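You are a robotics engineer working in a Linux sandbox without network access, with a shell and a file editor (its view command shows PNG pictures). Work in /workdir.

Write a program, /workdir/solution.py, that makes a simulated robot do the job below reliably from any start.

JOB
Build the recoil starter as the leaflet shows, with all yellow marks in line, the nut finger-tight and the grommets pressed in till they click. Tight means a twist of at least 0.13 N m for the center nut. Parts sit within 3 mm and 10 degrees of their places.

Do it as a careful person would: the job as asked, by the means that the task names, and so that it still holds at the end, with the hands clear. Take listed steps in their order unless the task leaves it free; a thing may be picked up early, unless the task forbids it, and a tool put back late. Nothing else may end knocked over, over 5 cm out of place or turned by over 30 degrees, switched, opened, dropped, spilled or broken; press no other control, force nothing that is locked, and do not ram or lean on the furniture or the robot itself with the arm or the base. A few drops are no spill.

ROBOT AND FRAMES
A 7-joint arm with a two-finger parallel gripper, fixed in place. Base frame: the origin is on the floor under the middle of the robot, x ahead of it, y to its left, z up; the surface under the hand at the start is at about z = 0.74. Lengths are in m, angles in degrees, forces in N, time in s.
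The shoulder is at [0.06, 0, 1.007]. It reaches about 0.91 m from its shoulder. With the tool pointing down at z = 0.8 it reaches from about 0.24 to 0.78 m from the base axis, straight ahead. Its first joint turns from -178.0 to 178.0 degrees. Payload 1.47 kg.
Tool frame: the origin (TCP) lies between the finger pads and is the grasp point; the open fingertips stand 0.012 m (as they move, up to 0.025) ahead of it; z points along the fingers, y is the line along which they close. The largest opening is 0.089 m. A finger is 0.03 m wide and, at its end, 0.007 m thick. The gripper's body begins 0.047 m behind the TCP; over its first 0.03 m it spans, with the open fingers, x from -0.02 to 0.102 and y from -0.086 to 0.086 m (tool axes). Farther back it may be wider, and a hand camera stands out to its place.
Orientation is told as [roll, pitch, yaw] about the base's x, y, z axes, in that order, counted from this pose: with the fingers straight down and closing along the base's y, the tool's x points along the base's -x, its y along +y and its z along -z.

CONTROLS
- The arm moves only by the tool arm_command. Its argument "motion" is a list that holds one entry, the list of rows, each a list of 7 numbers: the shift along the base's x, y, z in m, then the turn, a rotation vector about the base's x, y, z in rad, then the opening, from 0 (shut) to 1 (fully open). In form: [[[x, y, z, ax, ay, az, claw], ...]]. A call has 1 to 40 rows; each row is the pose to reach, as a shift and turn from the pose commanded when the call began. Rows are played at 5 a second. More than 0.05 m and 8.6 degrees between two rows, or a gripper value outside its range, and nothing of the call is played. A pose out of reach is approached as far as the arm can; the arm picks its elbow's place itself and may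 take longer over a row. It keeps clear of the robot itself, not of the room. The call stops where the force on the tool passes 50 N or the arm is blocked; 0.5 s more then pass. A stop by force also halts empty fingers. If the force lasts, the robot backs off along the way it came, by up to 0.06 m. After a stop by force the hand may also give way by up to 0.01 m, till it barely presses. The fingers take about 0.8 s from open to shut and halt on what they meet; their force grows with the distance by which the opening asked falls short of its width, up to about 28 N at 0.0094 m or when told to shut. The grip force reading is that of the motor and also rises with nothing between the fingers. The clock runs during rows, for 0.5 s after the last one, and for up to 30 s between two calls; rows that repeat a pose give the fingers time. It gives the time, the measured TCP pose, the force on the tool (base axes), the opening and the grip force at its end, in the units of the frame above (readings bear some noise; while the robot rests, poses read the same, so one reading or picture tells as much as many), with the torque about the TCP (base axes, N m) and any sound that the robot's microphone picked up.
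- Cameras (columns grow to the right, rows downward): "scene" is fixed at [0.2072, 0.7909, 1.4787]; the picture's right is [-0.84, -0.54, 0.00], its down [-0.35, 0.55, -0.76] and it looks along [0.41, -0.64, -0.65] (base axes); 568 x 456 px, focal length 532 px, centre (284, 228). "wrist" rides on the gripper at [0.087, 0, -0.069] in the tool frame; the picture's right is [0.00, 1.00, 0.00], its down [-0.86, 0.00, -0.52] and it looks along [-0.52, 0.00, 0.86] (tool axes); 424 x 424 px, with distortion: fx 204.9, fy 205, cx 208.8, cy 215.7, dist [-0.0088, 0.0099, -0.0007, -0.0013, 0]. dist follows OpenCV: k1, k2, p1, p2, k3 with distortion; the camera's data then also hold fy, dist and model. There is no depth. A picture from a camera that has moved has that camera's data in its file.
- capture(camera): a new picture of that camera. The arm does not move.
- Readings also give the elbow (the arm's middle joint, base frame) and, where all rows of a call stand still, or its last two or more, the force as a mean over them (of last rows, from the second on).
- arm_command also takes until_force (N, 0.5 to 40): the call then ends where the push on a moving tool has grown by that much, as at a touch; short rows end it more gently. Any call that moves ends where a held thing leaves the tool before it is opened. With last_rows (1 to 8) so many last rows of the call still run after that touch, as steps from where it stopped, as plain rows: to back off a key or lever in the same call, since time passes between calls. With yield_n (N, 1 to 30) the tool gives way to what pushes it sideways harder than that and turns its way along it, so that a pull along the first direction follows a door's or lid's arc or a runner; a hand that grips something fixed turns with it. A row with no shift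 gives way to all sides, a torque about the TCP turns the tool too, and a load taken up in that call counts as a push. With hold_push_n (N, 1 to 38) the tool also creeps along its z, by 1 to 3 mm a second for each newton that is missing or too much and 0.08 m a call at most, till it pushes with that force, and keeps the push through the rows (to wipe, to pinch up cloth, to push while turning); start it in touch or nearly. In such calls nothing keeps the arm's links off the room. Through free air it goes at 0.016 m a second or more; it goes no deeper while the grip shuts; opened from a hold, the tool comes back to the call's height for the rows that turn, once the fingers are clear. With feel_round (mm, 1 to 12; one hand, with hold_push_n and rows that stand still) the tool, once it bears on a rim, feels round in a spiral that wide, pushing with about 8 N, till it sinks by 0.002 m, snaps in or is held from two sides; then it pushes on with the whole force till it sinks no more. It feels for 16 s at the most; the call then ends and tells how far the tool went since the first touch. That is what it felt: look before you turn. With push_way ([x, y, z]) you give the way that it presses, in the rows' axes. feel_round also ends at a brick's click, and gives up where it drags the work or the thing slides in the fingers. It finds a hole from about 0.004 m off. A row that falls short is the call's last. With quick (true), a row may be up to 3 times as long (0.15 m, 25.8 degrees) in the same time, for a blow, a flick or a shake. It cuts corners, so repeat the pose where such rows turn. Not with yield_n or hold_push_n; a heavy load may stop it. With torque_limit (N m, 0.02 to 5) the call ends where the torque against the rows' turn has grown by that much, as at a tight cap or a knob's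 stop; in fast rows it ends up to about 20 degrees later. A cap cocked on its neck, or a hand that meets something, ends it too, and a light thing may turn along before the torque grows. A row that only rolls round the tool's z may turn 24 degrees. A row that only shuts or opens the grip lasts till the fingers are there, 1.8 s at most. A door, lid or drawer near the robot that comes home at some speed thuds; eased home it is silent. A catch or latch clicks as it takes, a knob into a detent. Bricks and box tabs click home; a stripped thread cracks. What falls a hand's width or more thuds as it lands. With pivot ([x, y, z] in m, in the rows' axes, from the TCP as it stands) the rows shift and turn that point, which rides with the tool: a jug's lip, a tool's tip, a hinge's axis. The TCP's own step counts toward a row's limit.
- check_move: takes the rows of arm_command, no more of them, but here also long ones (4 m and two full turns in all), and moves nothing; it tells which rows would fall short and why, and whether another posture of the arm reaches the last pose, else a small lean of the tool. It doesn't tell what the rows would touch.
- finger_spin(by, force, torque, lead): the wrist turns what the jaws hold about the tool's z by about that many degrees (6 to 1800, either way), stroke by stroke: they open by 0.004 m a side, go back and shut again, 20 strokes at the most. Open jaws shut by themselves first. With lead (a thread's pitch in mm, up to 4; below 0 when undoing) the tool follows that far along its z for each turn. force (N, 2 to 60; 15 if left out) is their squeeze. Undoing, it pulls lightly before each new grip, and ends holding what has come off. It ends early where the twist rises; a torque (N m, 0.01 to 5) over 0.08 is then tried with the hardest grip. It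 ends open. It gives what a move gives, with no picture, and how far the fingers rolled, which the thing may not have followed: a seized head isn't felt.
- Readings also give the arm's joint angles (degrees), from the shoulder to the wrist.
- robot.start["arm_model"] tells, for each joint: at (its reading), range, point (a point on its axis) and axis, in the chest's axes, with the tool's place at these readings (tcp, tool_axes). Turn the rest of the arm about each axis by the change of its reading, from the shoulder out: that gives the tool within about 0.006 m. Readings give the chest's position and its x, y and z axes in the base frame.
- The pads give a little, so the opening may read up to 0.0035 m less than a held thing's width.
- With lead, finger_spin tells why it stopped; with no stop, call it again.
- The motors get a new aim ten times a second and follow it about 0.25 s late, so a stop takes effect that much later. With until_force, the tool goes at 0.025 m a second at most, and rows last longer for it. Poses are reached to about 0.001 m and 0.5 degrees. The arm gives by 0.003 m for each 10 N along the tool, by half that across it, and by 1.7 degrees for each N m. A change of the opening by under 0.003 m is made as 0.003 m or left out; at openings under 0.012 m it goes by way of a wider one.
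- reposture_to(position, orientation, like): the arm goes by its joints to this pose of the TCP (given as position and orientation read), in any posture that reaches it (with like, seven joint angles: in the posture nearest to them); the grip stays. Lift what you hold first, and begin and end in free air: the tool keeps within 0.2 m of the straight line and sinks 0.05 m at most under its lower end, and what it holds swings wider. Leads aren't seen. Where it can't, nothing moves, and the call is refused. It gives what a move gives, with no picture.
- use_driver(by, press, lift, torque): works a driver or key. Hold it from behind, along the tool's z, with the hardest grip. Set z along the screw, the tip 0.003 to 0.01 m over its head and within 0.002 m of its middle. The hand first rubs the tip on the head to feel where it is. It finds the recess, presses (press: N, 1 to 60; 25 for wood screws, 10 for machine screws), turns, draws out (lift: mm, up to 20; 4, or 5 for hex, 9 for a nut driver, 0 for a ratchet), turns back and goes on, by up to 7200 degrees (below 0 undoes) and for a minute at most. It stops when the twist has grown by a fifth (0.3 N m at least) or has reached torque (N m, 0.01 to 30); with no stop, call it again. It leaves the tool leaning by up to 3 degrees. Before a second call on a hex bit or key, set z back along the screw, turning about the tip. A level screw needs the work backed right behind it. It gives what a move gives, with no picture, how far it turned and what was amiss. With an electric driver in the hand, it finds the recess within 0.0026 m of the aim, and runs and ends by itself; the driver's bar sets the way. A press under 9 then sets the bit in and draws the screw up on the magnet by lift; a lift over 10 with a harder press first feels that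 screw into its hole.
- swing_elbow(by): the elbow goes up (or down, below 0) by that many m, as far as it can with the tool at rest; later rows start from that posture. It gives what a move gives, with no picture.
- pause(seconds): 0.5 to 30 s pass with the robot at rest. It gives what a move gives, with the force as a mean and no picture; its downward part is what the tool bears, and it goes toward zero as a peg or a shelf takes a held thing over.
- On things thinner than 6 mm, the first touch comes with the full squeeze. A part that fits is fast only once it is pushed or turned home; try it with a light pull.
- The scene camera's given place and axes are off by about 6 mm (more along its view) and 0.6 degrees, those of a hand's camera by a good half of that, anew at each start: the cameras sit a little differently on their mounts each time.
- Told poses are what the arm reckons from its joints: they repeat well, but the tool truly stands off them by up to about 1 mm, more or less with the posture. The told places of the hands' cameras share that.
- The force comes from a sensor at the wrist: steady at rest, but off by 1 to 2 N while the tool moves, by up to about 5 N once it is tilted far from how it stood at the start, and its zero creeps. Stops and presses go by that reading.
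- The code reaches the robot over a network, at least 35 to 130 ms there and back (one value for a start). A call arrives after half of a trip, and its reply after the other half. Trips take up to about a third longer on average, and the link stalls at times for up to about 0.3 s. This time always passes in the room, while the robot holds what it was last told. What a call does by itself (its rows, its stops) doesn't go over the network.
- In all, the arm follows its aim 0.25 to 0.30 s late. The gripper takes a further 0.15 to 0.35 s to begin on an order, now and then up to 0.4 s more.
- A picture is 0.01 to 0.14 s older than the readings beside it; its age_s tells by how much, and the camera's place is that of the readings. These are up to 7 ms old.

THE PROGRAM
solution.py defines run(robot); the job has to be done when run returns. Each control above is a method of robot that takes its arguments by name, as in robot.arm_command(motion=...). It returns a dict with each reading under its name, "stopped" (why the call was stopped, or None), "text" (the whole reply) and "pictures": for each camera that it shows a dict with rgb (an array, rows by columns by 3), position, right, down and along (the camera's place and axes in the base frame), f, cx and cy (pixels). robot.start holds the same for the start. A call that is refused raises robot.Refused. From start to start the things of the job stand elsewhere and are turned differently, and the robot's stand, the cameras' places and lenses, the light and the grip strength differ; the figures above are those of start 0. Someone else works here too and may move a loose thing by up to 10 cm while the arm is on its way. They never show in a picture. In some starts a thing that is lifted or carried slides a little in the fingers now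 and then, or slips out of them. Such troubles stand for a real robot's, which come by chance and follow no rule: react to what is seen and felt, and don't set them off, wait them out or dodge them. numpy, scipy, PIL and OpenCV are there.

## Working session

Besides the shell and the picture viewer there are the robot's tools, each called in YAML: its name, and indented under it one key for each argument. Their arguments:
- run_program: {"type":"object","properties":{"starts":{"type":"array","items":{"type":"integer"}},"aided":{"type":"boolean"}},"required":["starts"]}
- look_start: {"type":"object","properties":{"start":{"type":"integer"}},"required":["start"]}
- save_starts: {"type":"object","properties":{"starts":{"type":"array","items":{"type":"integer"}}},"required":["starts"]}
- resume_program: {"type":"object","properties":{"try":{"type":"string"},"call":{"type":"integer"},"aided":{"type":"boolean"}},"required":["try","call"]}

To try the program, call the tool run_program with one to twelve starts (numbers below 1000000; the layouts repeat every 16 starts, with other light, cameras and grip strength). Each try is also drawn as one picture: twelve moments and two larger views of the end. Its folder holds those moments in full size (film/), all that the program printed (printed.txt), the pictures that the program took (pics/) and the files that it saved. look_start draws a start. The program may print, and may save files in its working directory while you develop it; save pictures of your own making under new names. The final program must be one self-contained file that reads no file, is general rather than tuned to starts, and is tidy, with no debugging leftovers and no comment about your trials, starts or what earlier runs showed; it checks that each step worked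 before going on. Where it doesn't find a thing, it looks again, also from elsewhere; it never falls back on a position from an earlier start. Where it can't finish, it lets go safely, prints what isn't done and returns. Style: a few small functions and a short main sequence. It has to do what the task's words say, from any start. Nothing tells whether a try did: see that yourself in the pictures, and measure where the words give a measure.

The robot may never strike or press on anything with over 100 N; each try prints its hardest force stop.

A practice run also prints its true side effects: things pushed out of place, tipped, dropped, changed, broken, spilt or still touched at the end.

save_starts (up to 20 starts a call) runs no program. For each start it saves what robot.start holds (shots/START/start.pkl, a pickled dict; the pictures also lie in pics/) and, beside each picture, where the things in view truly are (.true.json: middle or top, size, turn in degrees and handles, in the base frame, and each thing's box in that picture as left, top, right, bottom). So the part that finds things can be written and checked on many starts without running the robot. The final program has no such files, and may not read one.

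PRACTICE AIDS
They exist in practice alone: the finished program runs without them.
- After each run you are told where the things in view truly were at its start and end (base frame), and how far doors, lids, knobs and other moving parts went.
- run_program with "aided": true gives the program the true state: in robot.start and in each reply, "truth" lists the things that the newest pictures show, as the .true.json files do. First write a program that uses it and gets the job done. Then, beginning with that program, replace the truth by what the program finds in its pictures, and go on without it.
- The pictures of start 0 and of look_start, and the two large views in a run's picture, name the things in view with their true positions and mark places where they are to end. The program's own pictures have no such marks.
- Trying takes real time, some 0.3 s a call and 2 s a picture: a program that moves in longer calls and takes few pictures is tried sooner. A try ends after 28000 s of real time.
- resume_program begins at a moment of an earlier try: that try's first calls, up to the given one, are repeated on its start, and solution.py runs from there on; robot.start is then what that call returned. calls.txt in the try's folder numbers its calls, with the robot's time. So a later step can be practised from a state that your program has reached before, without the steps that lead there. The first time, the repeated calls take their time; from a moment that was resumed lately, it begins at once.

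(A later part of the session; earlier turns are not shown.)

```bash
cd /workdir && cat dev/p3_view.py dev/p4_hand.py
```

```text
# ---------------------------------------------------------------- pictures

CAMERA = frame([0.087, 0, -0.069], turn("y", -31.18) @ turn("z", 90))
FLAT, UPRIGHT, ANY_WAY = (0, 1, 5), (0, 1, 2, 5), range(6)    # the directions in which a fit may move a pose


def reach_of_tips(width):
    """How far the fingertips stand ahead of the TCP at this opening."""
    return np.interp(width / MM, [18, 26, 35, 49, 62, 76, 89], [25.2, 25.1, 24.6, 23, 20.6, 17.1, 12.4]) * MM


class View:
    """A picture with the place that it was taken from."""

    def __init__(self, picture):
        self.image = picture["rgb"].astype(np.float32)
        self.focal = np.array([picture["f"], picture.get("fy", picture["f"])])
        self.centre = np.array([picture["cx"], picture["cy"]])
        self.dist = picture.get("dist", np.zeros(5))
        axes = np.column_stack([picture["right"], picture["down"], picture["along"]])
        self.camera = frame(picture["position"], Rotation.from_matrix(axes).as_matrix())
        self.clear = np.pad(np.ones_like(self.image[6:, 6:, 0], np.uint8), 3)
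        grey = cv2.GaussianBlur(np.log(self.image.mean(axis=2) + 8), (0, 0), 0.8)
        self.edges = np.hypot(cv2.Sobel(grey, -1, 1, 0), cv2.Sobel(grey, -1, 0, 1)) / 8

    def mount(self, tool, mount, width):
        """Put the camera at its true place on the tool, and blank out the gripper."""
        self.tool, self.camera, self.width = tool, tool @ mount, width
        self.clear[3:-3, 3:-3] = 1
        pad = [(-0.7, -0.5), (8, -0.5), (-0.7, 40), (12, 30)]
        linkage = [(0, 35), (12, 28), (45, 45), (0, 55), (70, 62)]
        for outline in (pad, linkage):
            for side in (1, -1):
                corners = [(x, side * (width / 2 + y * MM), reach_of_tips(width) - z * MM)
                           for x in (-0.0155, 0.0155) for y, z in outline]
                pixels = self.project(apply(tool, np.array(corners)))
                cv2.fillConvexPoly(self.clear, cv2.convexHull(np.rint(pixels).astype(np.int32)), 0)
        self.clear[int(self.project(apply(tool, np.array([0.026, 0, -0.044])))[1]):] = 0
        return self

    def project(self, points, camera=None):
        camera = self.camera if camera is None else camera
        q = (points - camera[:3, 3]) @ camera[:3, :3]
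        depth = np.maximum(q[..., 2], 1e-3)
        x, y = q[..., 0] / depth, q[..., 1] / depth
        k1, k2, p1, p2 = self.dist[:4]
        r = x * x + y * y
        k = 1 + k1 * r + k2 * r * r
        bent = [x * k + 2 * p1 * x * y + p2 * (r + 2 * x * x), y * k + p1 * (r + 2 * y * y) + 2 * p2 * x * y]
        return self.centre + self.focal * np.stack(bent, -1)

    def sample(self, pixels, image=None, mode=cv2.INTER_CUBIC):
        pixels = np.atleast_2d(pixels).astype(np.float32)
        pixels = pixels[None] if pixels.ndim == 2 else pixels
        return cv2.remap(self.image if image is None else image, pixels, None, mode)

    def sees(self, pixels):
        return self.sample(pixels, self.clear, cv2.INTER_NEAREST).reshape(pixels.shape[:-1]) > 0

    def tints(self, pixels):
        """Brightness, redness and blueness relative to the table top, which is the commonest grey."""
        colours = self.image[self.clear > 0]
        table = np.median(colours[colours.min(axis=1) >= 0.65 * colours.max(axis=1)], axis=0)
        logs = np.log((self.sample(pixels).clip(0) + 8) / (table + 8))
        return np.dstack([logs.mean(axis=2), logs[..., 0] - logs[..., 1], logs[..., 2] - logs[..., 1]])

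    def ground(self, z):
        """A square grid of points at height z that spans the picture, and the grid's pitch."""
        distance = (z - self.camera[2, 3]) / self.camera[2, 2]
        middle, pitch = self.camera[:3, 3] + distance * self.camera[:3, 2], 0.75 * distance / self.focal[0]
        return middle + square(320 * pitch, pitch).reshape(641, 641, 3), pitch


def shown_edges(shape, pose, view):
    """The shape's edge points that the view shows, with their pixels and their normals there."""
    points, normals = apply(pose, shape[:, :3]), shape[:, 3:6] @ pose[:3, :3].T
    away = np.sum((points - view.camera[:3, 3]) * normals, axis=1)
    pixels = view.project(points)
    along = view.project(points + 0.1 * MM * np.cross(pose[:3, 2], normals)) - pixels
    across = np.c_[-along[:, 1], along[:, 0]] / np.linalg.norm(along, axis=1, keepdims=True)
    keep = (shape[:, 6] * away >= 0) & view.sees(pixels) & view.sees(pixels + across) & view.sees(pixels - across)
    return shape[keep], pixels[keep], across[keep]


def trace(shape, pose, view, span):
    """Find each shown edge point in the picture, within span pixels of where it should be."""
    shape, pixels, across = shown_edges(shape, pose, view)
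    if len(shape) == 0:
        return shape[:, :3], pixels, across, np.zeros(0)
    offsets = np.arange(-span - 0.75, span + 0.76, 0.25)
    lines = pixels[:, None] + offsets[:, None] * across[:, None]
    sideways = 0.6 * across[:, None, ::-1] * [1, -1]
    profiles = sum(view.sample(lines + k * sideways) for k in (-1, 0, 1)) / 3
    drops, offsets = profiles[:, :-4] - profiles[:, 4:], offsets[2:-2]
    tones = shape[:, None, 7:]
    strength = np.where(tones.any(axis=2), np.sum(drops * tones, axis=2), np.linalg.norm(drops, axis=2))
    before, middle, after = strength[:, :-2], strength[:, 1:-1], strength[:, 2:]
    peaks = middle * (middle > before) * (middle >= after) * np.exp(-(offsets[1:-1] / span) ** 2)
    best = (np.arange(len(shape)), peaks.argmax(axis=1))
    a, b, c = before[best], middle[best], after[best]
    found = offsets[1:-1][best[1]] + 0.125 * (a - c) / np.minimum(a - 2 * b + c, -1e-6)
    weight = np.clip((b - 3) / 12, 0, 1) * (peaks[best] > 0)
    return shape[:, :3], pixels + np.clip(found, -span, span)[:, None] * across, across, weight


def misses(traced, pose, view, camera=None):
    points, pixels, across, _ = traced
    return np.sum((view.project(apply(pose, points), camera) - pixels) * across, axis=1)


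def fit(shape, pose, views, free, spans=(3, 2, 1.5, 1.5)):
    """Move the pose, in its free directions, till the shape's edges lie on those in the pictures.
    Returns the pose and the share of the edge points that agree with it."""
    unit = np.eye(6)[list(free)] * np.r_[[MM] * 3, [np.radians(2)] * 3]
    for span in spans:
        traces = [trace(shape, pose, view, span) for view in views]
        weight = np.concatenate([t[3] for t in traces])
        if np.count_nonzero(weight) < 12:
            return pose, 0.0

        def errors(x):
            moved = nudged(pose, x @ unit)
            return np.concatenate([misses(t, moved, v) for t, v in zip(traces, views)])

        x = np.zeros(len(unit))
        miss = errors(x)
        slope = np.column_stack([(errors(0.01 * e) - miss) / 0.01 for e in np.eye(len(unit))])
        for _ in range(8):
            trust = weight / (1 + ((miss + slope @ x) / (0.2 * span)) ** 2)
            x = np.linalg.solve(slope.T * trust @ slope + 0.02 * np.eye(len(x)), -slope.T * trust @ miss)
        pose = nudged(pose, x @ unit)
    return pose, float(np.mean(weight * (np.abs(miss + slope @ x) < 0.6)))


def match(shape, poses, shifts, view):
    """Among the poses, each with each of the shifts, the one whose edges suit the picture best."""
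    smooth = cv2.GaussianBlur(view.image, (0, 0), 0.8)
    slopes = [cv2.Sobel(smooth, cv2.CV_32F, *d, scale=-0.125) for d in ((1, 0), (0, 1))]
    best, found = -1.0, poses[0]
    for pose in poses:
        shown, _, across = shown_edges(shape, pose, view)
        if len(shown) < 12:
            continue
        pixels = view.project(apply(pose, shown[:, :3]) + shifts[:, None])
        drops = sum(view.sample(pixels, s, cv2.INTER_LINEAR) * across[:, k, None] for k, s in enumerate(slopes))
        tones = shown[:, 7:]
        strength = np.where(tones.any(axis=1), np.sum(drops * tones, axis=2), np.linalg.norm(drops, axis=2))
        scores = np.mean(np.tanh(strength / 15), axis=1)
        if scores.max() > best:
            best, found = scores.max(), frame(shifts[scores.argmax()]) @ pose
    return found


def likeness(tints, colour):
    low, high = np.float32(colour)
    return np.clip(np.minimum(tints - low, high - tints) / np.float32([0.3, 0.1, 0.1]) + 0.5, 0, 1).min(axis=2)


def ring_scores(looks, view, z):
    """How well the colours round each point of a grid at height z suit the looks."""
    grid, pitch = view.ground(z)
    pixels = view.project(grid)
    tints, seen = view.tints(pixels), view.sees(pixels).astype(np.float32)
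    scores = np.ones_like(seen)
    for inner, outer, colour, wanted in looks:
        size = int(outer * MM / pitch) + 1
        radius = np.hypot(*np.mgrid[-size:size + 1, -size:size + 1])
        band = np.clip(np.minimum(radius - (inner * MM / pitch or -1), outer * MM / pitch - radius) + 0.5, 0, 1)
        band = np.float32(band / band.sum())
        suits = likeness(tints, colour) if wanted else 1 - likeness(tints, colour)
        scores *= cv2.filter2D(suits * seen, -1, band) / np.maximum(cv2.filter2D(seen, -1, band), 0.7)
    return scores, grid


def spots(part, view, z):
    """Where the picture has the colours of a part that stands at height z, as scores and positions."""
    scores, grid = ring_scores(part.looks, view, z + part.height)
    found = []
    while scores.max() > 0.35 and len(found) < 7:
        point = grid.reshape(-1, 3)[scores.argmax()]
        found.append((float(scores.max()), point - part.height * UP))
        scores[np.linalg.norm(grid - point, axis=2) < 1.5 * max(part.looks[0][1], 8) * MM] = 0
    return found


# ---------------------------------------------------------------- the arm

SHOULDER = np.array([0.06, 0, 1.007])
DOWN = np.diag([-1.0, 1.0, -1.0])
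WIDEST = 0.0888
LOOKING_DOWN = 31


def pointing(yaw, tilt=0.0):
    """The tool's axes with the camera standing out toward yaw and the fingers leaning that way."""
    return turn("z", yaw) @ turn("y", -tilt) @ turn("x", 180)


def bearing(position):
    return np.degrees(np.arctan2(position[1] - SHOULDER[1], position[0] - SHOULDER[0]))


def reachable(pose, stretch=0.638):
    axis = pose[:3, 2]
    wrist = pose[:3, 3] - 0.247 * axis - SHOULDER
    aside = np.linalg.norm(np.cross(wrist, axis)) - 0.076
    return (np.linalg.norm(wrist[:2]) > 0.18 and np.hypot(wrist @ axis, aside) < stretch
            and abs(wrap(yaw_of(pose) - bearing(pose[:3, 3]))) < 155)


def between(a, b, step):
    """Poses from a to b on a way round the shoulder, with the wrist turning so that it keeps off its stop."""
    sides = np.array([bearing(p[:3, 3]) for p in (a, b)])
    yaws = sides + wrap(np.array([yaw_of(a), yaw_of(b)]) - sides)
    near, far = (turn("z", -side) @ (p[:3, 3] - SHOULDER) for side, p in zip(sides, (a, b)))
    first, last = (turn("z", -yaw) @ p[:3, :3] for yaw, p in zip(yaws, (a, b)))
    lean = Rotation.from_matrix(last @ first.T).as_rotvec()
    length = np.hypot(np.linalg.norm(far - near), max(near[0], far[0]) * np.radians(np.ptp(sides)))
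    count = max(1, length / step, np.hypot(np.ptp(yaws), np.degrees(np.linalg.norm(lean))) / 7.5)
    return [frame(SHOULDER + turn("z", sides @ [1 - k, k]) @ (near + k * (far - near)),
                  turn("z", yaws @ [1 - k, k]) @ Rotation.from_rotvec(k * lean).as_matrix() @ first)
            for k in np.linspace(0, 1, int(np.ceil(count)) + 1)[1:]]


def viewpoint(target, distance, yaw, tilt):
    """The tool's pose from which the camera has the target in its middle."""
    camera = frame([0, 0, 0], pointing(yaw, tilt)) @ CAMERA
    return frame(target - distance * camera[:3, 2] - camera[:3, 3], pointing(yaw, tilt))


def overhead(target, distance=0.2):
    """The viewpoint that looks most nearly straight down on the target, or None if it is too far."""
    tilts = sorted(range(1, 54, 2), key=lambda tilt: abs(tilt - LOOKING_DOWN))
    poses = (viewpoint(target, distance, bearing(target), tilt) for tilt in tilts)
    return next((pose for pose in poses if reachable(pose) and reachable(raised(pose, 0.03))), None)


class Hand:
    """Moves the tool to poses in the base frame and takes pictures from it."""

    def __init__(self, robot):
        self.robot, self.claw, self.mount = robot, 1.0, CAMERA
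        self.note(robot.start)

    def note(self, reply):
        self.reply, self.width = reply, reply["grip_width"]
        self.aim = self.pose = frame(reply["position"], turn("xyz", reply["orientation"]) @ DOWN)
        return reply

    def at(self, pose):
        error = step_between(pose, self.pose)
        return np.linalg.norm(error[:3]) < 2 * MM and np.linalg.norm(error[3:]) < 0.03

    def play(self, poses, **options):
        """Pass through the poses. Tells whether that went without a stop."""
        rows = [[*map(float, step_between(self.aim, pose)), self.claw] for pose in poses]
        stopped = self.note(self.robot.arm_command(motion=[rows], **options))["stopped"]
        if not stopped and self.at(poses[-1]):
            self.aim = nudged(poses[-1], 0.35 * step_between(poses[-1], self.pose))
        return not stopped

    def move(self, *goals, step=0.035, **options):
        """Go through the goals. Tells whether that went without a stop."""
        poses = [self.aim]
        for goal in goals:
            poses += between(poses[-1], goal, step)
        poses = poses[1:] + [poses[-1]] * 2
        while poses:
            turns = np.cumsum([np.linalg.norm(step_between(a, b)[3:]) for a, b in zip([self.aim] + poses, poses)])
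            count = min(40, int(np.sum(turns < 2.9)))
            if not self.play(poses[:count], **options):
                return False
            poses = poses[count:]
        return True

    def go(self, *goals, **options):
        """A move through free air, which has to arrive."""
        for route in (goals, goals[-1:], goals[-1:]):
            if not self.move(*route, **options):
                raise Trouble(f"the arm {self.reply['stopped']}")
            if self.at(goals[-1]):
                return
        raise Trouble("the arm fell short of its goal")

    def travel(self, goal, height, step=0.035):
        """Go up to the height, across, and down to the goal."""
        self.go(*[raised(p, height - p[2, 3]) for p in (self.aim, goal) if p[2, 3] < height - MM], goal, step=step)

    def feel(self, goal, force=5):
        """Go slowly toward the goal till something is touched. Tells whether the way was free."""
        return self.move(goal, step=0.005, until_force=force)

    def open_to(self, width):
        self.claw = float(np.clip(width / WIDEST, 0, 1))
        self.play([self.aim] * 3)

    def crooked(self):
        angles = self.reply["joint angles"]
        return abs(angles[2]) > 35 or abs(angles[4]) > 60

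    def reposture(self, position):
        """Point down at the position with the elbow up and the wrist in the middle of its range."""
        side = bearing(position)
        self.note(self.robot.reposture_to(position=position.tolist(), orientation=[0, 0, wrap(side + 180)],
                                          like=[side, 30, 0, 95, 0, 65, 0]))

    def look(self):
        view = View(self.robot.capture(camera="wrist")["pictures"]["wrist"])
        return view.mount(frame(self.pose[:3, 3], view.camera[:3, :3] @ CAMERA[:3, :3].T), self.mount, self.width)
```

```bash
cd /workdir && cat dev/p5_find.py
```

```text
# ---------------------------------------------------------------- finding things

TABLE = 0.74
CLEAR = TABLE + FLOOR + STUD_TOP + 0.037    # height of the TCP at which the empty hand passes over everything
HIGH = CLEAR + 0.07


def sweep(hand, side, again=0):
    """Pictures of the table from above, round the bearing side; from other places each time again."""
    offsets, radius = [((22, 0, -24), 0.56), ((-40, -12, 12, 40), 0.5), ((60, 30, 5, -25, -60), 0.58)][again % 3]
    hand.claw = 1.0
    for offset in offsets:
        point = SHOULDER * [1, 1, 0] + turn("z", side + offset) @ [radius, 0, TABLE]
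        hand.travel(viewpoint(point, 0.31, side + offset, LOOKING_DOWN + 3), CLEAR, step=0.04)
        yield hand.look()


def spot_housing(hand):
    """The rough middle of the housing, from the scene camera or else from a search with the hand."""
    def candidates(view):
        return [spot for spot in spots(HOUSING, view, TABLE + FLOOR) if spot[0] > 0.5 and overhead(spot[1]) is not None]

    found = candidates(View(hand.robot.start["pictures"]["scene"]))
    hand.reposture(max(found, key=lambda spot: spot[0])[1] * [1, 1, 0] + HIGH * UP if found else hand.pose[:3, 3])
    if not found:
        found = [spot for again in (0, 2) for view in sweep(hand, 0, again) for spot in candidates(view)]
    if not found:
        raise Trouble("the housing was not found")
    return max(found, key=lambda spot: spot[0])[1]


def sight_housing(view):
    """The housing's pose in a picture from above, with x toward its yellow lugs."""
    found = spots(HOUSING, view, TABLE + FLOOR)
    if not found:
        raise Trouble("the housing was not found from above")
    grid, _ = view.ground(TABLE + FLOOR)
    pixels = view.project(grid)
    red = likeness(view.tints(pixels), RED) * (np.linalg.norm(grid - found[0][1], axis=2) < 0.11)
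    middle = np.tensordot(red, grid, 2) / red.sum()
    yellow = (view.sample(pixels) @ [0, 1, -1]) * (np.linalg.norm(grid - middle, axis=2) < 0.055)
    lugs = np.mean(grid[yellow > 0.6 * yellow.max()], axis=0)
    guesses = [turned(level(middle + dz * MM * UP), range(0, 12, 2)) for dz in range(-30, 31, 10)]
    pose, _ = max((fit(SLOTS, match(SLOTS, guess, square(0.018, 1.5 * MM), view), [view], UPRIGHT) for guess in guesses),
                  key=lambda found: found[1])
    toward = apply(np.linalg.inv(pose), lugs)
    slots = round(np.degrees(np.arctan2(toward[1], toward[0])) / 12) + np.array([-1, 0, 1])
    return max((fit(HOUSING.shape, p, [view], UPRIGHT) for p in turned(pose, 12 * slots)), key=lambda f: f[1])[0]


def calibrate(hand, middle):
    """Look at the housing from all round, to learn both its pose and the camera's place on the hand."""
    target, side = middle + RIM * UP, bearing(middle)
    hand.go(overhead(target, 0.24))
    view = hand.look()
    housing = sight_housing(view)
    along = view.camera[:3, 2] * (middle[2] - housing[2, 3]) / view.camera[2, 2]
    hand.mount, housing = np.linalg.inv(view.tool) @ frame(along) @ view.camera, frame(along) @ housing
    views = [view.mount(view.tool, hand.mount, view.width)]
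    for yaw, tilt, distance in [(0, 55, 0.2), (-45, 20, 0.19), (-100, 0, 0.18), (0, 0, 0.18), (100, 0, 0.18),
                                (45, 20, 0.19)]:
        hand.go(viewpoint(housing[:3, 3] + RIM * UP, distance, side + yaw, tilt))
        views.append(hand.look())
    fits = [fit(HOUSING.shape, match(HOUSING.shape, turned(housing, (-2, 0, 2)), square(0.012), view), [view], UPRIGHT)
            for view in views]
    traces = [(trace(HOUSING.shape, pose, view, 1.5), view) for view, (pose, share) in zip(views, fits) if share > 0.6]
    if len(traces) < 5:
        raise Trouble("the housing could not be measured")

    def solution(x):
        return hand.mount @ nudged(np.eye(4), x[:6]), nudged(housing, np.r_[x[6:9], 0, 0, x[9]])

    def errors(x):
        mount, pose = solution(x)
        return np.concatenate([misses(t, pose, view, view.tool @ mount) * t[3] for t, view in traces])

    hand.mount, housing = solution(least_squares(errors, np.zeros(10), loss="cauchy", f_scale=0.4, x_scale=MM).x)
    log('cal', [round(f[1], 2) for f in fits], ms(step_between(CAMERA, hand.mount)), ps(housing))
    return housing


def sightings(part, view):
    """The parts of this kind that a picture from above shows, as scores and poses."""
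    found = []
    for score, position in spots(part, view, TABLE + 5 * MM):
        pose = match(part.shape, [level(position)], square(0.007), view)
        if part.period:
            pose = match(part.shape, turned(pose, range(0, part.period, 3)), square(MM), view)
        fitted, share = fit(part.shape, pose, [view], UPRIGHT)
        found.append((score * share, fitted) if -0.025 < fitted[2, 3] - pose[2, 3] < 0.06 else (score * share / 2, pose))
    return found


def triangulate(part, pose, views):
    """The part's pose from a picture from above, where it was seen at pose, and from slanting ones after it."""
    ray = views[0].camera[:3, 3] - pose[:3, 3]
    shifts = np.concatenate([square(MM) + k * MM * ray / ray[2] for k in range(-24, 25)])
    pose, share = fit(part.shape, match(part.shape, [pose], shifts, views[-1]), views, UPRIGHT)
    leans = [nudged(pose, np.r_[0, 0, 0, turn("z", yaw)[0] * 0.35]) for yaw in range(0, 360, 60)]
    leaning, better = max((fit(part.shape, p, views, ANY_WAY) for p in [pose] + leans), key=lambda f: f[1])
    log('  tri', ps(pose), round(share, 2), 'lean', ps(leaning), round(better, 2))
    if tilt_of(leaning) > 8 and better > share + 0.1:
        pose = leaning
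    if min(fit(part.shape, pose, [view], FLAT, (1.5,))[1] for view in views) < 0.35 or pose[2, 3] < TABLE - 4 * MM:
        raise Trouble(f"the {part.name} is not where it was seen")
    return pose


class Bench:
    """What is known of the table: the housing, the parts built into it, and pictures of the rest."""

    def __init__(self, hand):
        self.hand, self.built = hand, []
        self.housing = calibrate(hand, spot_housing(hand))
        self.survey(0)

    def survey(self, again):
        self.straighten()
        self.views, self.visited = list(sweep(self.hand, bearing(self.housing[:3, 3]), again)), []

    def straighten(self):
        """Undo the drift of the arm's posture, high over the housing."""
        if self.hand.crooked():
            position = self.housing[:3, 3] * [1, 1, 0] + HIGH * UP
            self.hand.travel(frame(position, pointing(bearing(position))), CLEAR)
            self.hand.reposture(position)

    def loose(self, part, view, least):
        """The sightings of this kind of part that score well enough, are in reach and are not built in."""
        return [(score, pose) for score, pose in sightings(part, view)
                if score > least and overhead(pose[:3, 3]) is not None
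                and all(gap(pose, seat.pose) > 8 * MM for seat in self.built if seat.part is part)]

    def inspect(self, part, guess):
        """Look down on the guess, and follow the part if it lies aside. Gives its pose and the picture."""
        self.hand.claw = 1.0
        for _ in range(3):
            self.hand.travel(overhead(guess[:3, 3] * [1, 1, 0] + (TABLE + 0.015) * UP), CLEAR, step=0.04)
            view = self.hand.look()
            found = self.loose(part, view, 0.3)
            log('  seen', part.name, [(round(s, 2), ps(p)) for s, p in found])
            if not found:
                return None
            pose = max(found, key=lambda seen: seen[0] - 2 * gap(seen[1], guess))[1]
            if gap(pose, guess) < 0.03:
                return pose, view
            guess = pose
        return None

    def find(self, part, hint=None):
        """A loose part of this kind, looked for at the hint, then where the surveys show one."""
        found = hint is not None and self.inspect(part, hint)
        for again in range(4):
            if again and not found:
                self.survey(again - 1)
            seen = [] if found else [seen for view in self.views for seen in self.loose(part, view, 0.15)]
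            for _, guess in sorted(seen, key=lambda seen: -seen[0]):
                if not found and all(gap(guess, place) > 0.025 for kind, place in self.visited if kind is part):
                    found = self.inspect(part, guess)
                    self.visited.append((part, found[0] if found else guess))
            if found:
                return found
        raise Trouble(f"no loose {part.name} was found")
```

```bash
cd /workdir && cat dev/p6_steps.py; cat dev/log.py dev/rec.py dev/common.py dev/mk.sh
```

```text
# ---------------------------------------------------------------- taking a part

PLAY = 5 * MM       # room between each open finger and the part
HOVER = 0.03


@dataclass
class Seat:
    part: Part
    place: np.ndarray           # where the part belongs
    entry: float                # height over that at which it meets its post, pin or hole
    slack: float = 4.5 * MM     # height from which it may be let go
    carrier: "Seat" = None      # the seat of the turning part that this seat is on
    seen: np.ndarray = None     # where the part was last seen, once it is built in

    @property
    def pose(self):
        """Where the seat is now."""
        return self.carrier.seen @ np.linalg.inv(self.carrier.place) @ self.place if self.carrier else self.place


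def grip_pose(part, pose, yaw, tilt, shift):
    """The tool's pose at the part, with the fingers shifted along their width."""
    axes, lean = pointing(yaw, tilt), np.radians(tilt)
    tips = pose[:3, 3] + turn("z", yaw) @ [shift * np.cos(lean), 0, part.tips + 15 * MM * np.sin(lean)]
    return frame(tips - reach_of_tips(part.width) * axes[:, 2], axes)


def grips(part, pose):
    """The yaws and shifts with which the part can be held. One that leans is taken from its low side."""
    shifts = (0, -10 * MM, 10 * MM) if part is WASHER else (0,)
    if tilt_of(pose) > 8:
        downhill = np.degrees(np.arctan2(pose[1, 2], pose[0, 2]))
        return [(downhill, shifts[-1]), (downhill + 180, -shifts[-1])]
    if part.period and part is not PULLEY:
        return [(yaw_of(pose) + yaw, 0) for yaw in range(0, 360, 60 if part is NUT else 180)]
    return [(bearing(pose[:3, 3]) + yaw, shift) for yaw in range(-90, 91, 10) for shift in shifts]


def clutter(part, grip, view):
    """How much the picture shows where the fingertips would go."""
    points = np.array([(x * MM, side * (part.width / 2 + y * MM), reach_of_tips(part.width))
                       for x in range(-16, 17) for y in range(3, 14) for side in (1, -1)])
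    return np.sqrt(np.mean(view.sample(view.project(apply(grip, points)), view.edges) ** 2))


def seated_tool(held, seat):
    """The tool's pose that puts the held part in its seat, or None if the arm can't do that."""
    side = bearing(seat.pose[:3, 3])
    poses = turned(seat.pose, [0] if seat.part.period == 360 else range(0, 360, 5))
    tools = [tool for tool in poses @ np.linalg.inv(held) if reachable(tool) and reachable(raised(tool, 0.07))]
    return min(tools, key=lambda tool: abs(wrap(yaw_of(tool) - side)), default=None)


def plan_grip(seat, pose, view, failed):
    """The best grip that reaches both the part and its seat, and is unlike those that failed."""
    part, side, plans = seat.part, bearing(pose[:3, 3]), []
    for yaw, shift in grips(part, pose):
        for tilt in range(46):
            tool = grip_pose(part, pose, yaw, tilt, shift or min(1, tilt / 12) * 11 * MM)
            if reachable(tool) and reachable(raised(tool, 0.1)):
                if seated_tool(np.linalg.inv(tool) @ pose, seat) is not None:
                    repeats = sum(np.cos(np.radians(yaw - yaw_of(other))) ** 4 for other in failed
                                  if gap(tool, other) < 6 * MM)
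                    mess = clutter(part, grip_pose(part, pose, yaw, 0, shift), view)
                    plans.append((mess + 0.002 * tilt + 0.00004 * abs(wrap(yaw - side)) + abs(shift) / 2 + 0.05 * repeats, tool))
                break
    if not plans:
        raise Trouble(f"the {part.name} can't be gripped as it lies")
    return min(plans, key=lambda plan: plan[0])[1]


def holds(hand, part):
    return -3 * MM < hand.width - part.width < 2 * MM


def pick(hand, seat, pose, above, failed):
    """Grip the part that was seen from above at pose. Gives its pose in the tool's frame."""
    part, views = seat.part, [above]
    grip = raised(plan_grip(seat, pose, above, failed), max(0, TABLE - pose[2, 3]))
    hand.claw = (part.width + 2 * PLAY) / WIDEST
    for _ in range(2):
        hand.travel(raised(grip, max(HOVER, CLEAR - grip[2, 3])), CLEAR)
        hand.feel(raised(grip, HOVER))
        views.append(hand.look())
        pose = triangulate(part, pose, views)
        grip = plan_grip(seat, pose, above, failed)
        if abs(wrap(yaw_of(grip) - yaw_of(hand.pose))) < 25:
            break
    failed.append(grip)
    hand.go(raised(grip, max(HOVER - 5 * MM, hand.aim[2, 3] - grip[2, 3])), step=0.01)
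    if not hand.feel(grip) and hand.pose[2, 3] - grip[2, 3] > max(2.5 * MM, MM - part.tips):
        raise Trouble(f"something is in the way of the fingers at the {part.name}")
    hand.open_to(part.width - 12 * MM)
    view = hand.look()
    held = np.linalg.inv(view.tool) @ pose
    log('  grip', ps(grip), f'w {hand.width}', ms(step_between(grip, hand.pose)), 'held', np.round(held[:3, 3] * 1000, 1))
    held[1, 3] = 0
    if not holds(hand, part):
        raise Trouble(f"the {part.name} was missed")
    failed.pop()
    return held


# ---------------------------------------------------------------- fitting a part

def regard(hand, part, held):
    """The part's pose in the tool's frame, measured anew in case it has slid down or turned in the fingers."""
    view = hand.look()
    pose = view.tool @ held
    guess = match(part.shape, turned(pose, range(-8, 9, 2) if part.period else [0]), np.outer(np.arange(-10, 5), UP * MM), view)
    slid, share = fit(part.shape, guess, [view], (2, 5) if part.period else (2,))
    free, best = fit(part.shape, slid, [view], FLAT)
    log('  hand', hand.width, ms(step_between(pose, slid)), round(share, 2), ms(step_between(slid, free)), round(best, 2))
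    if not holds(hand, part) or share < 0.15:
        raise Trouble(f"the {part.name} does not sit right in the fingers")
    return np.linalg.inv(view.tool) @ slid


def clicked(hand):
    return any(sound in str(hand.reply.get("heard")) for sound in ("snap", "click"))


def height_over(hand, held, seat):
    return (hand.pose @ held)[2, 3] - seat.pose[2, 3]


def carry(hand, held, seat):
    """Lift the part and bring it over its seat."""
    hand.go(raised(hand.aim, 0.015), step=0.005)
    tool = seated_tool(held, seat)
    if tool is None:
        raise Trouble(f"the {seat.part.name} can't be brought to its seat as it is held")
    hand.travel(raised(tool, seat.entry + 0.012), tool[2, 3] - seat.pose[2, 3] + CLEAR - 0.022, step=0.025)


def lower(hand, held, seat):
    """Let the part down into its seat, feeling for it where it catches. Gives its pose in the tool's frame."""
    part = seat.part
    for twist in [0] if seat.carrier else [0, 3, -3]:
        held = regard(hand, part, held)
        yaw = yaw_of(seat.pose) + twist if part.period == 360 else yaw_of(hand.pose @ held)
        tool = level(seat.pose[:3, 3], yaw) @ np.linalg.inv(held)
        hand.go(raised(tool, seat.entry + 5 * MM), step=0.01)
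        hand.feel(raised(tool, -4 * MM))
        log('  down', ms(step_between(tool, hand.pose)), hand.width, hand.reply['ft_force'], hand.reply.get('heard'))
        for _ in range(2):
            if not clicked(hand) if part is GROMMET else height_over(hand, held, seat) > seat.slack - MM:
                hand.play([hand.aim] * 5, hold_push_n=25 if part is GROMMET else 8, feel_round=4, push_way=[0, 0, -1])
                log('  felt', ms(step_between(tool, hand.pose)), hand.width, hand.reply.get('heard'), hand.reply['stopped'][17:60] if hand.reply['stopped'] else None)
        if not holds(hand, part):
            raise Trouble(f"the {part.name} left the fingers")
        if height_over(hand, held, seat) < seat.slack and (clicked(hand) or part is not GROMMET):
            return held
        hand.go(raised(hand.aim, seat.entry + 8 * MM - height_over(hand, held, seat)), step=0.005)
    raise Trouble(f"the {part.name} does not go into its seat")


def align(hand, held, seat):
    """With the pawl on its pin, turn the pulley back in line with the marks."""
    pose = hand.pose @ held
    if gap(pose, seat.place) > 1.5 * MM:
        hand.feel(raised(seat.place, pose[2, 3] - seat.place[2, 3]) @ np.linalg.inv(held))
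        log('  align', ms(step_between(seat.place, hand.pose @ held)), hand.reply['stopped'])


def tighten(hand, held, seat):
    """Spin the nut down till it is tight, with the tool's axis on that of the stud."""
    nut = hand.pose @ held
    if np.linalg.norm(held[:2, 3]) > 2 * MM or tilt_of(hand.pose) < 178:
        hand.open_to(NUT.width + 2 * PLAY)
        hand.go(grip_pose(NUT, nut, yaw_of(hand.pose), 0, 0), step=0.005)
        held = np.linalg.inv(hand.pose) @ nut
    for _ in range(7):
        reply = hand.note(hand.robot.finger_spin(by=1800, force=15, torque=0.2, lead=1.25))
        log('  spin', round(1000 * height_over(hand, held, seat), 1), reply.get('fingers rolled'), reply['stopped'], reply.get('heard'))
        if reply["stopped"]:
            break
    if "torque asked" not in str(reply["stopped"]) or height_over(hand, held, seat) > 4 * MM:
        raise Trouble("the center nut did not come tight")


def release(hand, part):
    hand.open_to(part.width + 2 * PLAY - 2 * MM)
    hand.move(raised(hand.aim, HOVER), step=0.01)


def review(hand, seat):
    """A picture of the seat from above, which also tells how the pulley has turned if the seat is on it."""
    hand.claw = 1.0
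    hand.travel(raised(overhead(seat.pose[:3, 3] * [1, 1, 0] + (TABLE + 0.025) * UP), 0.01), CLEAR)
    view = hand.look()
    if seat.carrier:
        pose = match(PULLEY.shape, turned(seat.carrier.seen, range(-30, 31)), square(MM), view)
        seat.carrier.seen, share = fit(PULLEY.shape, pose, [view], FLAT)
        log('  pulley', ms(step_between(seat.carrier.place, seat.carrier.seen)), round(share, 2))
    return view


def check(hand, seat):
    """Make sure from two sides that the part sits in its seat."""
    part, aslant, above = seat.part, hand.look(), review(hand, seat)
    pose = match(part.shape, [seat.pose], square(0.002), above)
    seat.seen, share = fit(part.shape, pose, [above, aslant], UPRIGHT)
    error = step_between(seat.pose, seat.seen)
    log('  check', ms(error), round(share, 2))
    if share < 0.35 or np.linalg.norm(error[:3]) > 3.5 * MM or (part.period and abs(error[5]) > np.radians(7)):
        raise Trouble(f"the {part.name} is not in its seat")


def let_go(hand, part, source):
    """Open the hand; a part that is still held is first set down where it was taken."""
    hand.open_to(hand.claw * WIDEST)
    if source is not None and holds(hand, part):
        height = max(source[2, 3] + 0.09, CLEAR)
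        hand.move(raised(hand.aim, max(0, height - hand.aim[2, 3])), raised(source, height - source[2, 3]), step=0.025)
        hand.feel(source)
    if hand.claw < 1:
        release(hand, part)


def install(hand, bench, seat):
    """Find a part and build it in, starting afresh after each mishap."""
    part, hint, failed = seat.part, None, []
    for _ in range(6):
        log('==', part.name, hand.reply['time_s'], np.round(hand.reply['joint angles']).astype(int).tolist())
        source = None
        try:
            bench.straighten()
            hint, above = bench.find(part, hint)
            held = pick(hand, seat, hint, above, failed)
            source = hand.aim
            carry(hand, held, seat)
            held = lower(hand, held, seat)
            source, hint = None, seat.pose
            if seat.carrier:
                align(hand, held, seat)
            if part is NUT:
                tighten(hand, held, seat)
            release(hand, part)
            if part not in (NUT, GROMMET):
                check(hand, seat)
            bench.built.append(seat)
            return
        except Trouble as trouble:
            log('!!', trouble, ps(hand.pose), hand.width, hand.reply.get('heard'))
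            print(f"{part.name}: {trouble}")
            if source is not None and not holds(hand, part):
                hint = hand.pose @ held
            let_go(hand, part, source)
            if seat.carrier:
                review(hand, seat)
    raise Trouble(f"the {part.name} could not be fitted")


# ---------------------------------------------------------------- the job

def seats(housing):
    """The seats of all parts, in the leaflet's order."""
    def on_post(part, height, slack=4.5 * MM):
        return Seat(part, raised(housing, height), STUD_TOP - height, slack)

    pulley = on_post(PULLEY, 12.3 * MM)
    pawls = [Seat(PAWL, pin @ level([PIN_RADIUS, 0, 0], 90), 9 * MM, carrier=pulley)
             for pin in turned(raised(pulley.place, 13 * MM), PIN_ANGLES)]
    grommets = [Seat(GROMMET, ear @ level([EAR_RADIUS, 0, 0]), 8 * MM)
                for ear in turned(raised(housing, RIM - 7.5 * MM), EAR_ANGLES)]
    return [on_post(CASSETTE, 0), pulley, *pawls, on_post(SPRING, 36.5 * MM), on_post(RETAINER, 39.3 * MM),
            on_post(WASHER, 49.2 * MM, 9.5 * MM), on_post(NUT, 51 * MM, 10 * MM), *grommets]


def run(robot):
    hand = Hand(robot)
    try:
        bench = Bench(hand)
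        for seat in seats(bench.housing):
            install(hand, bench, seat)
        print("The recoil starter is built.")
    except (Trouble, robot.Refused) as trouble:
        print(f"Not done: {trouble}.")
    hand.move(raised(hand.aim, max(0, HIGH - hand.aim[2, 3])))
def ps(T): return f'[{T[0,3]*1000:.1f} {T[1,3]*1000:.1f} {T[2,3]*1000:.1f} y{yaw_of(T):.1f} t{tilt_of(T):.1f}]'
def ms(s): return '(' + ' '.join(f'{x:.1f}' for x in np.r_[s[:3]*1000, np.degrees(s[3:])]) + ')'
_LOG = []
def log(*a):
    _LOG.append(f"{len(_REC.log) - 1 if '_REC' in globals() else ''} " + ' '.join(map(str, a)))
    if '_REC' not in globals(): print(_LOG[-1])


import pickle as _pickle, traceback as _tb
class _Rec:
    def __init__(s, robot):
        s._r = robot; s.start = robot.start; s.Refused = robot.Refused; s.log = [('start', {}, dict(robot.start))]
    def __getattr__(s, name):
        def call(**kw):
            rep = getattr(s._r, name)(**kw); keep = dict(rep)
            if name == 'capture':
                keep['pictures'] = {c: {**{k: v for k, v in p.items() if k != 'rgb'}, 'png': cv2.imencode('.png', p['rgb'])[1]} for c, p in rep['pictures'].items()}
            else: keep.pop('pictures', None)
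            s.log.append((name, kw, keep)); return rep
        return call
_run = run
_init = Hand.__init__
def _hinit(s, robot):
    _init(s, robot); globals()['_HAND'] = s
Hand.__init__ = _hinit
def run(robot):
    r = _Rec(robot); globals()['_REC'] = r
    try: _run(r)
    except Exception: log('CRASH', _tb.format_exc()); raise
    finally:
        r.log[0][1]['mount'] = _HAND.mount
        _pickle.dump(r.log, open('log.pkl', 'wb')); open('notes.txt', 'w').write('\n'.join(_LOG) + '\n')
import pickle,glob,sys
for f in sorted(glob.glob('/workdir/dev/p[0-9]_*.py'))+['/workdir/dev/log.py']: exec(compile(open(f).read(),f,'exec'))
sys.path.insert(0,'/workdir/dev')
from mont import mont
def overlay(v,shape,pose,half=40,k=6,gain=1.3):
    c=v.project(pose[:3,3]); x0,y0=np.round(c-half).astype(int)
    im=cv2.getRectSubPix(v.image*np.where(v.clear,1,.6)[...,None].astype(np.float32),(2*half,2*half),(x0+half-.5,y0+half-.5))
    im=np.clip(cv2.resize(im,None,fx=k,fy=k,interpolation=cv2.INTER_CUBIC)*gain,0,255).astype(np.uint8)
    if shape is not None:
        t=trace(shape,pose,v,1.5); ok=(t[3]>.3)&(abs(misses(t,pose,v))<.6)
        for q,o in zip((v.project(apply(pose,t[0]))-[x0,y0]+.5)*k,ok): cv2.circle(im,(int(q[0]),int(q[1])),1,(0,255,0) if o else (255,0,255),-1)
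    return im
def load(path,mount=None):
    """log and {call number: view}"""
    L=pickle.load(open(path+'/log.pkl','rb')); out={}
    if mount is None: mount=L[0][1].get('mount',CAMERA)
    for i,(n,k,r) in enumerate(L):
        if r.get('position') is not None: w=r['grip_width']; pos=r['position']
        if n=='capture' and k['camera']=='wrist':
            p=r['pictures']['wrist']
            if 'rgb' not in p: p['rgb']=cv2.imdecode(p['png'],1)
            v=View(p); out[i]=v.mount(frame(pos,v.camera[:3,:3]@CAMERA[:3,:3].T),mount,w)
    return L,out
def things(r):
    T=r['truth']; return T['things'] if isinstance(T,dict) else T
def u8(im): return np.clip(im,0,255).astype(np.uint8)
PARTS=[CASSETTE,PULLEY,PAWL,SPRING,RETAINER,WASHER,NUT,GROMMET]
def true_pose(t):
    part=[p for p in PARTS if p.name==t['name']][0]
    yaw=t['yaw']+(90 if part is PAWL else -90); p=np.array([*t['centre'][:2],t['foot_top_z'][0]])
    if t['tilt']>5: p[2]=t['centre'][2]
    off={CASSETTE.name:-.0045,PAWL.name:-.011}.get(part.name,0)
    return part,level(p+turn('z',yaw)@[off,0,0],yaw)
cd /workdir; cat dev/p[0-9]_*.py dev/log.py $1 dev/rec.py > solution.py; python3 -c "import solution"; wc -l solution.py
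```

View /workdir/start0/pics/000_scene.png

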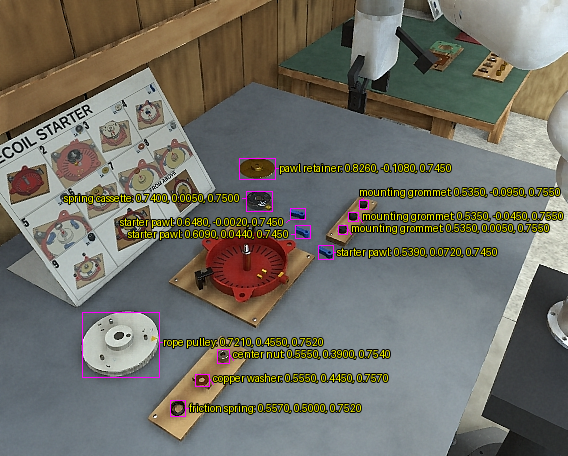

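```bash
cd /workdir && ls runs | tail -50; for s in 009_start53 010_start65 010_start77; do echo == $s; grep -n -B12 -A14 '!!' runs/$s/notes.txt | cut -c1-220 | head -90; done
```

```text
002_start0
003_start0
004_start0
005_start1
006_start0
007_start19
007_start21
007_start22
007_start25
007_start26
007_start28
007_start29
007_start31
008_start33
008_start34
008_start35
008_start36
008_start37
008_start38
008_start39
008_start40
008_start42
008_start44
008_start46
008_start47
009_start48
009_start49
009_start50
009_start51
009_start52
009_start53
009_start54
009_start55
009_start56
009_start58
009_start60
009_start63
010_start64
010_start65
010_start66
010_start67
010_start68
010_start69
010_start73
010_start75
010_start76
010_start77
010_start78
010_start79
== 009_start53
1-15 cal [0.93, 0.92, 0.95, 0.89, 0.93, 0.95, 0.93] (-4.0 2.7 2.3 0.0 -0.3 -0.4) [640.1 199.5 751.2 y179.9 t0.0]
2-23 == spring cassette 38.5 [2, -6, -7, 143, -2, 10, 1]
3-25   seen spring cassette [(0.87, '[752.7 45.6 739.2 y-150.9 t0.0]')]
4-28   tri [752.6 45.4 739.9 y-151.0 t0.0] 0.92 lean [752.7 45.4 740.1 y-150.9 t0.5] 0.93
5-32   grip [752.6 45.4 764.2 y29.0 t180.0] w 0.0559 (0.6 0.1 -0.1 0.0 0.0 0.2) held [-0.5 -0.2 24.2]
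6:34 !! the arm stopped in row 12: the held thing left the tool; the commanded pose is now the measured one [641.3 198.0 851.7 y-0.4 t179.9] 0.0441 None
7-37 == spring cassette 63.4 [17, 32, 2, 87, -1, 61, 20]
8-39   seen spring cassette []
9:66 !! the arm fell short of its goal [309.9 -42.4 904.4 y12.8 t147.6] 0.0889 None
10-67 == spring cassette 106.7 [20, -116, -67, 181, -71, 83, 8]
11-71   seen spring cassette []
12-73   seen spring cassette []
13:102 !! the arm fell short of its goal [309.8 -43.8 905.4 y12.8 t147.9] 0.0889 None
14-103 == spring cassette 170.3 [20, -115, -66, 181, -70, 83, 8]
15-107   seen spring cassette []
16-109   seen spring cassette []
17:138 !! the arm fell short of its goal [310.9 -45.1 904.9 y12.3 t147.7] 0.0889 None
18-139 == spring cassette 233.1 [20, -115, -67, 181, -71, 83, 8]
19-143   seen spring cassette []
20-145   seen spring cassette []
21:174 !! the arm fell short of its goal [309.4 -44.1 904.2 y12.7 t147.6] 0.0889 None
22-175 == spring cassette 296.1 [19, -115, -67, 181, -70, 83, 7]
23-179   seen spring cassette []
24-181   seen spring cassette []
25:210 !! the arm fell short of its goal [309.9 -43.2 904.4 y13.2 t147.8] 0.0889 None
== 010_start65
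1-15 cal [0.97, 0.98, 0.98, 0.94, 0.92, 0.95, 0.97] (-0.2 -1.4 -0.7 0.4 -0.2 -0.4) [640.1 199.7 750.9 y-179.9 t0.0]
2-23 == spring cassette 38.7 [3, -6, -8, 144, -2, 9, 2]
3-25   seen spring cassette [(0.88, '[717.5 2.9 739.1 y164.6 t0.0]')]
4-28   tri [717.5 3.0 739.6 y164.6 t0.0] 0.94 lean [717.4 3.0 739.6 y164.6 t0.4] 0.95
5-32   grip [717.5 3.0 763.8 y-15.4 t180.0] w 0.0561 (0.1 0.1 0.2 0.1 0.1 0.1) held [-0.1  0.1 24.4]
6-35   hand 0.0561 (0.0 0.0 0.2 0.0 -0.0 0.4) 0.76 (0.1 -0.2 0.0 -0.0 -0.0 -0.3) 0.77
7-37   down (0.4 0.4 -0.2 -0.0 -0.1 -0.0) 0.0561 [-0.2, 0.2, 0.3] None
8-42   check (0.9 -0.0 -0.2 0.0 0.0 -2.5) 0.81
9-42 == rope pulley 70.5 [20, 14, -1, 131, 0, 4, 0]
10-44   seen rope pulley [(0.92, '[673.3 443.2 739.6 y-176.8 t0.0]')]
11-47   tri [673.3 443.2 740.0 y-176.8 t0.0] 0.92 lean [673.3 443.1 740.0 y-176.8 t0.1] 0.92
12-51   grip [677.3 446.1 781.5 y35.9 t166.0] w 0.0439 (-0.2 0.0 -0.0 -0.3 0.2 0.0) held [-14.5   0.   39.2]
13:53 !! the arm stopped in row 8: the held thing left the tool; the commanded pose is now the measured one [673.8 338.9 868.8 y34.5 t166.0] 0.0326 thud
14-56 == rope pulley 94.7 [26, 39, 4, 77, -2, 50, -5]
15-58   seen rope pulley [(0.94, '[674.7 379.1 739.3 y-178.8 t0.0]')]
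16-60   seen rope pulley [(0.92, '[674.8 378.6 739.7 y-178.6 t0.0]')]
17-63   tri [674.6 378.6 740.2 y-178.6 t0.0] 0.9 lean [674.6 378.6 740.2 y-178.6 t0.1] 0.91
18-67   grip [676.8 380.0 780.0 y31.6 t175.0] w 0.0445 (-0.2 -0.1 0.2 -0.0 -0.1 0.1) held [-6.  -0.1 39.6]
19-70   hand 0.0445 (0.0 0.0 0.2 0.0 -0.0 0.5) 0.84 (0.0 -0.2 0.0 -0.0 -0.0 -0.4) 0.9
20-72   down (0.5 0.1 0.3 0.1 0.0 -0.3) 0.0445 [-0.6, -0.1, 0.2] None
21-77   check (0.9 -0.1 0.2 0.0 0.0 -0.9) 0.87
22-77 == starter pawl 125.1 [19, 14, 0, 131, 1, 4, -1]
23-79   seen starter pawl [(0.96, '[618.5 -115.0 738.4 y13.6 t0.0]'), (0.72, '[604.8 20.7 736.8 y11.1 t0.0]'), (0.58, '[608.0 -37.1 732.3 y135.6 t0.0]')]
24-82   tri [618.5 -114.9 740.1 y12.9 t0.0] 0.79 lean [618.8 -114.8 740.1 y12.9 t2.4] 0.82
25-86   grip [618.5 -114.9 769.8 y12.9 t180.0] w 0.0139 (-0.4 0.4 0.7 -0.1 0.2 0.1) held [ 0.3  0.4 30.4]
26-89   hand 0.0139 (0.0 0.0 1.0 0.0 -0.0 0.1) 0.57 (-0.2 0.0 0.0 0.0 -0.0 0.4) 0.6
27-91   down (0.3 -0.3 1.7 0.0 -0.1 0.1) 0.0139 [-0.3, 0.0, 0.3] None
--
75-208   spin 0.7 183.0 the twist at the wrist rose to the torque asked for None
76-210 == mounting grommet 499.5 [16, 34, 4, 88, -2, 59, 18]
77-212   seen mounting grommet [(1.0, '[535.1 -45.2 742.3 y0.0 t0.0]'), (0.99, '[535.2 -96.2 742.9 y0.0 t0.0]'), (0.97, '[534.8 5.5 743.4 y0.0 t0.0]')]
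78-215   tri [534.9 -45.3 745.8 y0.2 t0.0] 1.0 lean [535.2 -45.4 745.8 y0.4 t1.1] 1.0
79-219   grip [534.9 -45.3 781.0 y-5.4 t180.0] w 0.018 (-0.9 0.4 0.6 0.1 -0.0 -0.1) held [ 0.9  0.3 35.8]
80-222   hand 0.018 (0.0 0.0 0.4 0.0 0.0 0.0) 0.9 (0.1 -0.2 0.0 -0.0 -0.0 -0.1) 0.98
81-224   down (-0.0 0.5 1.5 0.1 0.0 -0.1) 0.0187 [-0.4, 0.0, 1.0] None
82-225   felt (-0.8 0.2 0.1 1.1 -2.1 0.1) 0.0187 snap  it sank and bears again, or is held from t
83-227 == mounting grommet 534.9 [22, 22, -10, 112, 6, 44, -7]
84-229   seen mounting grommet [(1.0, '[535.1 -94.8 743.0 y0.0 t0.0]'), (0.89, '[534.8 6.9 743.0 y0.0 t0.0]')]
85-232   tri [535.0 -95.2 746.4 y0.2 t0.0] 0.9 lean [535.5 -95.6 746.5 y0.3 t2.2] 0.9
86-236   grip [535.0 -95.2 781.6 y-11.3 t180.0] w 0.018 (-0.1 -0.2 -0.1 -0.3 0.2 -0.1) held [ 0.  -0.4 35.1]
87:238 !! the arm stopped in row 7: the held thing left the tool; the commanded pose is now the measured one [584.1 -52.8 862.9 y-5.2 t179.5] 0.0065 None
88-241 == mounting grommet 558.1 [19, 17, -27, 110, 9, 55, -7]
89-243   seen mounting grommet [(0.92, '[533.7 5.8 742.4 y0.0 t0.0]')]
90-245   seen mounting grommet [(0.99, '[534.9 4.8 743.2 y0.0 t0.0]')]
91-248   tri [534.8 4.8 745.7 y0.2 t0.0] 1.0 lean [535.4 4.8 745.8 y0.3 t1.9] 1.0
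92-252   grip [534.8 4.8 780.9 y10.6 t180.0] w 0.018 (-0.0 0.0 0.0 0.1 -0.2 -0.2) held [-0.1  0.  35.2]
93-255   hand 0.0184 (0.0 0.0 0.6 0.0 0.0 0.0) 0.93 (0.0 -0.2 0.0 0.0 0.0 0.5) 0.95
94-257   down (-0.3 -0.1 1.1 0.0 -0.0 0.0) 0.0187 [-0.6, -0.4, 0.9] None
95-258   felt (-0.9 -0.8 1.3 1.6 -1.5 0.1) 0.0187 None  it sank and bears again, or is held from t
96-259   felt (-2.5 -0.8 1.4 1.7 -4.2 0.0) 0.0187 None  it sank and bears again, or is held from t
97-261   hand 0.0187 (0.0 0.0 0.1 0.0 0.0 0.0) 0.86 (0.0 -0.1 0.0 -0.0 0.0 4.0) 0.87
98-263   down (-0.2 0.3 5.9 -0.0 0.1 0.1) 0.0187 [-0.5, -0.6, 0.3] None
99-264   felt (-1.4 -0.1 0.0 0.4 -2.1 0.0) 0.0187 snap  it sank and bears again, or is held from t
100-266 == mounting grommet 611.3 [14, 54, 4, 58, -4, 65, 3]
101-268   seen mounting grommet []
102:292 !! no loose mounting grommet was found [460.6 -348.7 944.4 y-41.1 t146.2] 0.0884 None
103-293 == mounting grommet 650.2 [-6, -3, -36, 139, -7, 10, 5]
104:319 !! no loose mounting grommet was found [461.0 -348.4 943.6 y-40.8 t146.0] 0.0884 None
105-320 == mounting grommet 691.1 [-7, -3, -34, 139, -6, 9, 4]
106:344 !! no loose mounting grommet was found [460.9 -348.3 944.3 y-41.1 t145.9] 0.0884 None
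107-345 == mounting grommet 728.8 [-4, -3, -38, 139, -9, 9, 7]
108:371 !! no loose mounting grommet was found [460.7 -348.2 943.7 y-41.1 t146.1] 0.0884 None
109-372 == mounting grommet 769.9 [-8, -3, -34, 139, -7, 10, 6]
110-398   seen mounting grommet []
111:398 !! no loose mounting grommet was found [554.6 119.0 850.9 y13.4 t149.0] 0.0884 None
112-399 == mounting grommet 811.8 [20, 7, -5, 145, 10, -3, -8]
113:423 !! no loose mounting grommet was found [460.5 -348.5 944.4 y-41.0 t146.2] 0.0884 None
== 010_start77
1-15 cal [0.99, 0.98, 0.98, 0.88, 0.92, 0.93, 0.96] (2.0 -2.2 0.6 -0.2 -0.5 -0.5) [640.0 199.9 751.1 y-179.8 t0.0]
2-23 == spring cassette 41.0 [3, -6, -9, 144, -4, 9, 2]
3-25   seen spring cassette [(0.83, '[721.1 16.3 739.3 y-147.0 t0.0]')]
4-28   tri [721.1 16.3 740.2 y-147.0 t0.0] 0.96 lean [721.1 16.3 740.2 y-147.0 t0.2] 0.96
5-32   grip [721.1 16.3 764.4 y33.0 t180.0] w 0.0561 (0.2 0.0 -0.1 -0.3 0.1 0.0) held [-0.1 -0.2 24.1]
6:34 !! the arm stopped in row 14: the held thing left the tool; the commanded pose is now the measured one [640.6 200.0 849.0 y0.4 t179.9] 0.0439 None
7-37 == spring cassette 67.2 [18, 33, 2, 87, -1, 61, 19]
8-39   seen spring cassette [(0.67, '[636.2 163.7 750.4 y-134.5 t0.0]')]
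9-41   seen spring cassette [(0.67, '[636.2 163.6 750.6 y-133.2 t0.0]')]
10-44   tri [636.0 163.7 751.3 y-133.1 t0.0] 0.87 lean [636.1 163.7 751.3 y-133.1 t0.3] 0.86
11:46 !! something is in the way of the fingers at the spring cassette [636.6 163.5 795.6 y47.0 t179.8] 0.066 None
12-49 == spring cassette 85.1 [2, 35, 17, 94, -12, 52, -24]
13-51   seen spring cassette [(0.65, '[635.8 163.7 750.6 y-133.4 t0.0]')]
14-54   tri [635.8 163.7 750.9 y-133.9 t0.0] 0.86 lean [635.8 163.6 751.0 y-133.9 t0.4] 0.88
15:56 !! something is in the way of the fingers at the spring cassette [635.7 163.5 795.7 y46.2 t180.0] 0.066 None
16-59 == spring cassette 101.3 [1, 35, 18, 95, -13, 53, -22]
17-61   seen spring cassette [(0.66, '[636.0 163.8 750.7 y-133.6 t0.0]')]
18-64   tri [636.0 163.7 751.3 y-133.5 t0.0] 0.88 lean [636.1 163.8 751.3 y-133.5 t0.3] 0.88
19:66 !! something is in the way of the fingers at the spring cassette [636.3 163.8 795.6 y46.3 t179.7] 0.066 None
20-69 == spring cassette 117.5 [0, 35, 19, 94, -14, 53, -22]
21-71   seen spring cassette [(0.67, '[636.0 163.8 750.6 y-133.5 t0.0]')]
22-74   tri [636.0 163.8 750.9 y-133.6 t0.0] 0.87 lean [636.0 163.8 750.9 y-133.6 t0.2] 0.87
23:76 !! something is in the way of the fingers at the spring cassette [636.5 164.1 795.7 y46.4 t179.8] 0.066 None
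24-79 == spring cassette 133.9 [0, 35, 20, 94, -14, 53, -22]
25-81   seen spring cassette [(0.67, '[635.9 163.9 750.6 y-133.5 t0.0]')]
26-84   tri [635.9 163.8 751.2 y-133.6 t0.0] 0.86 lean [635.9 163.7 751.3 y-133.6 t0.4] 0.87
27:86 !! something is in the way of the fingers at the spring cassette [636.2 163.4 795.6 y46.5 t179.9] 0.066 None
```

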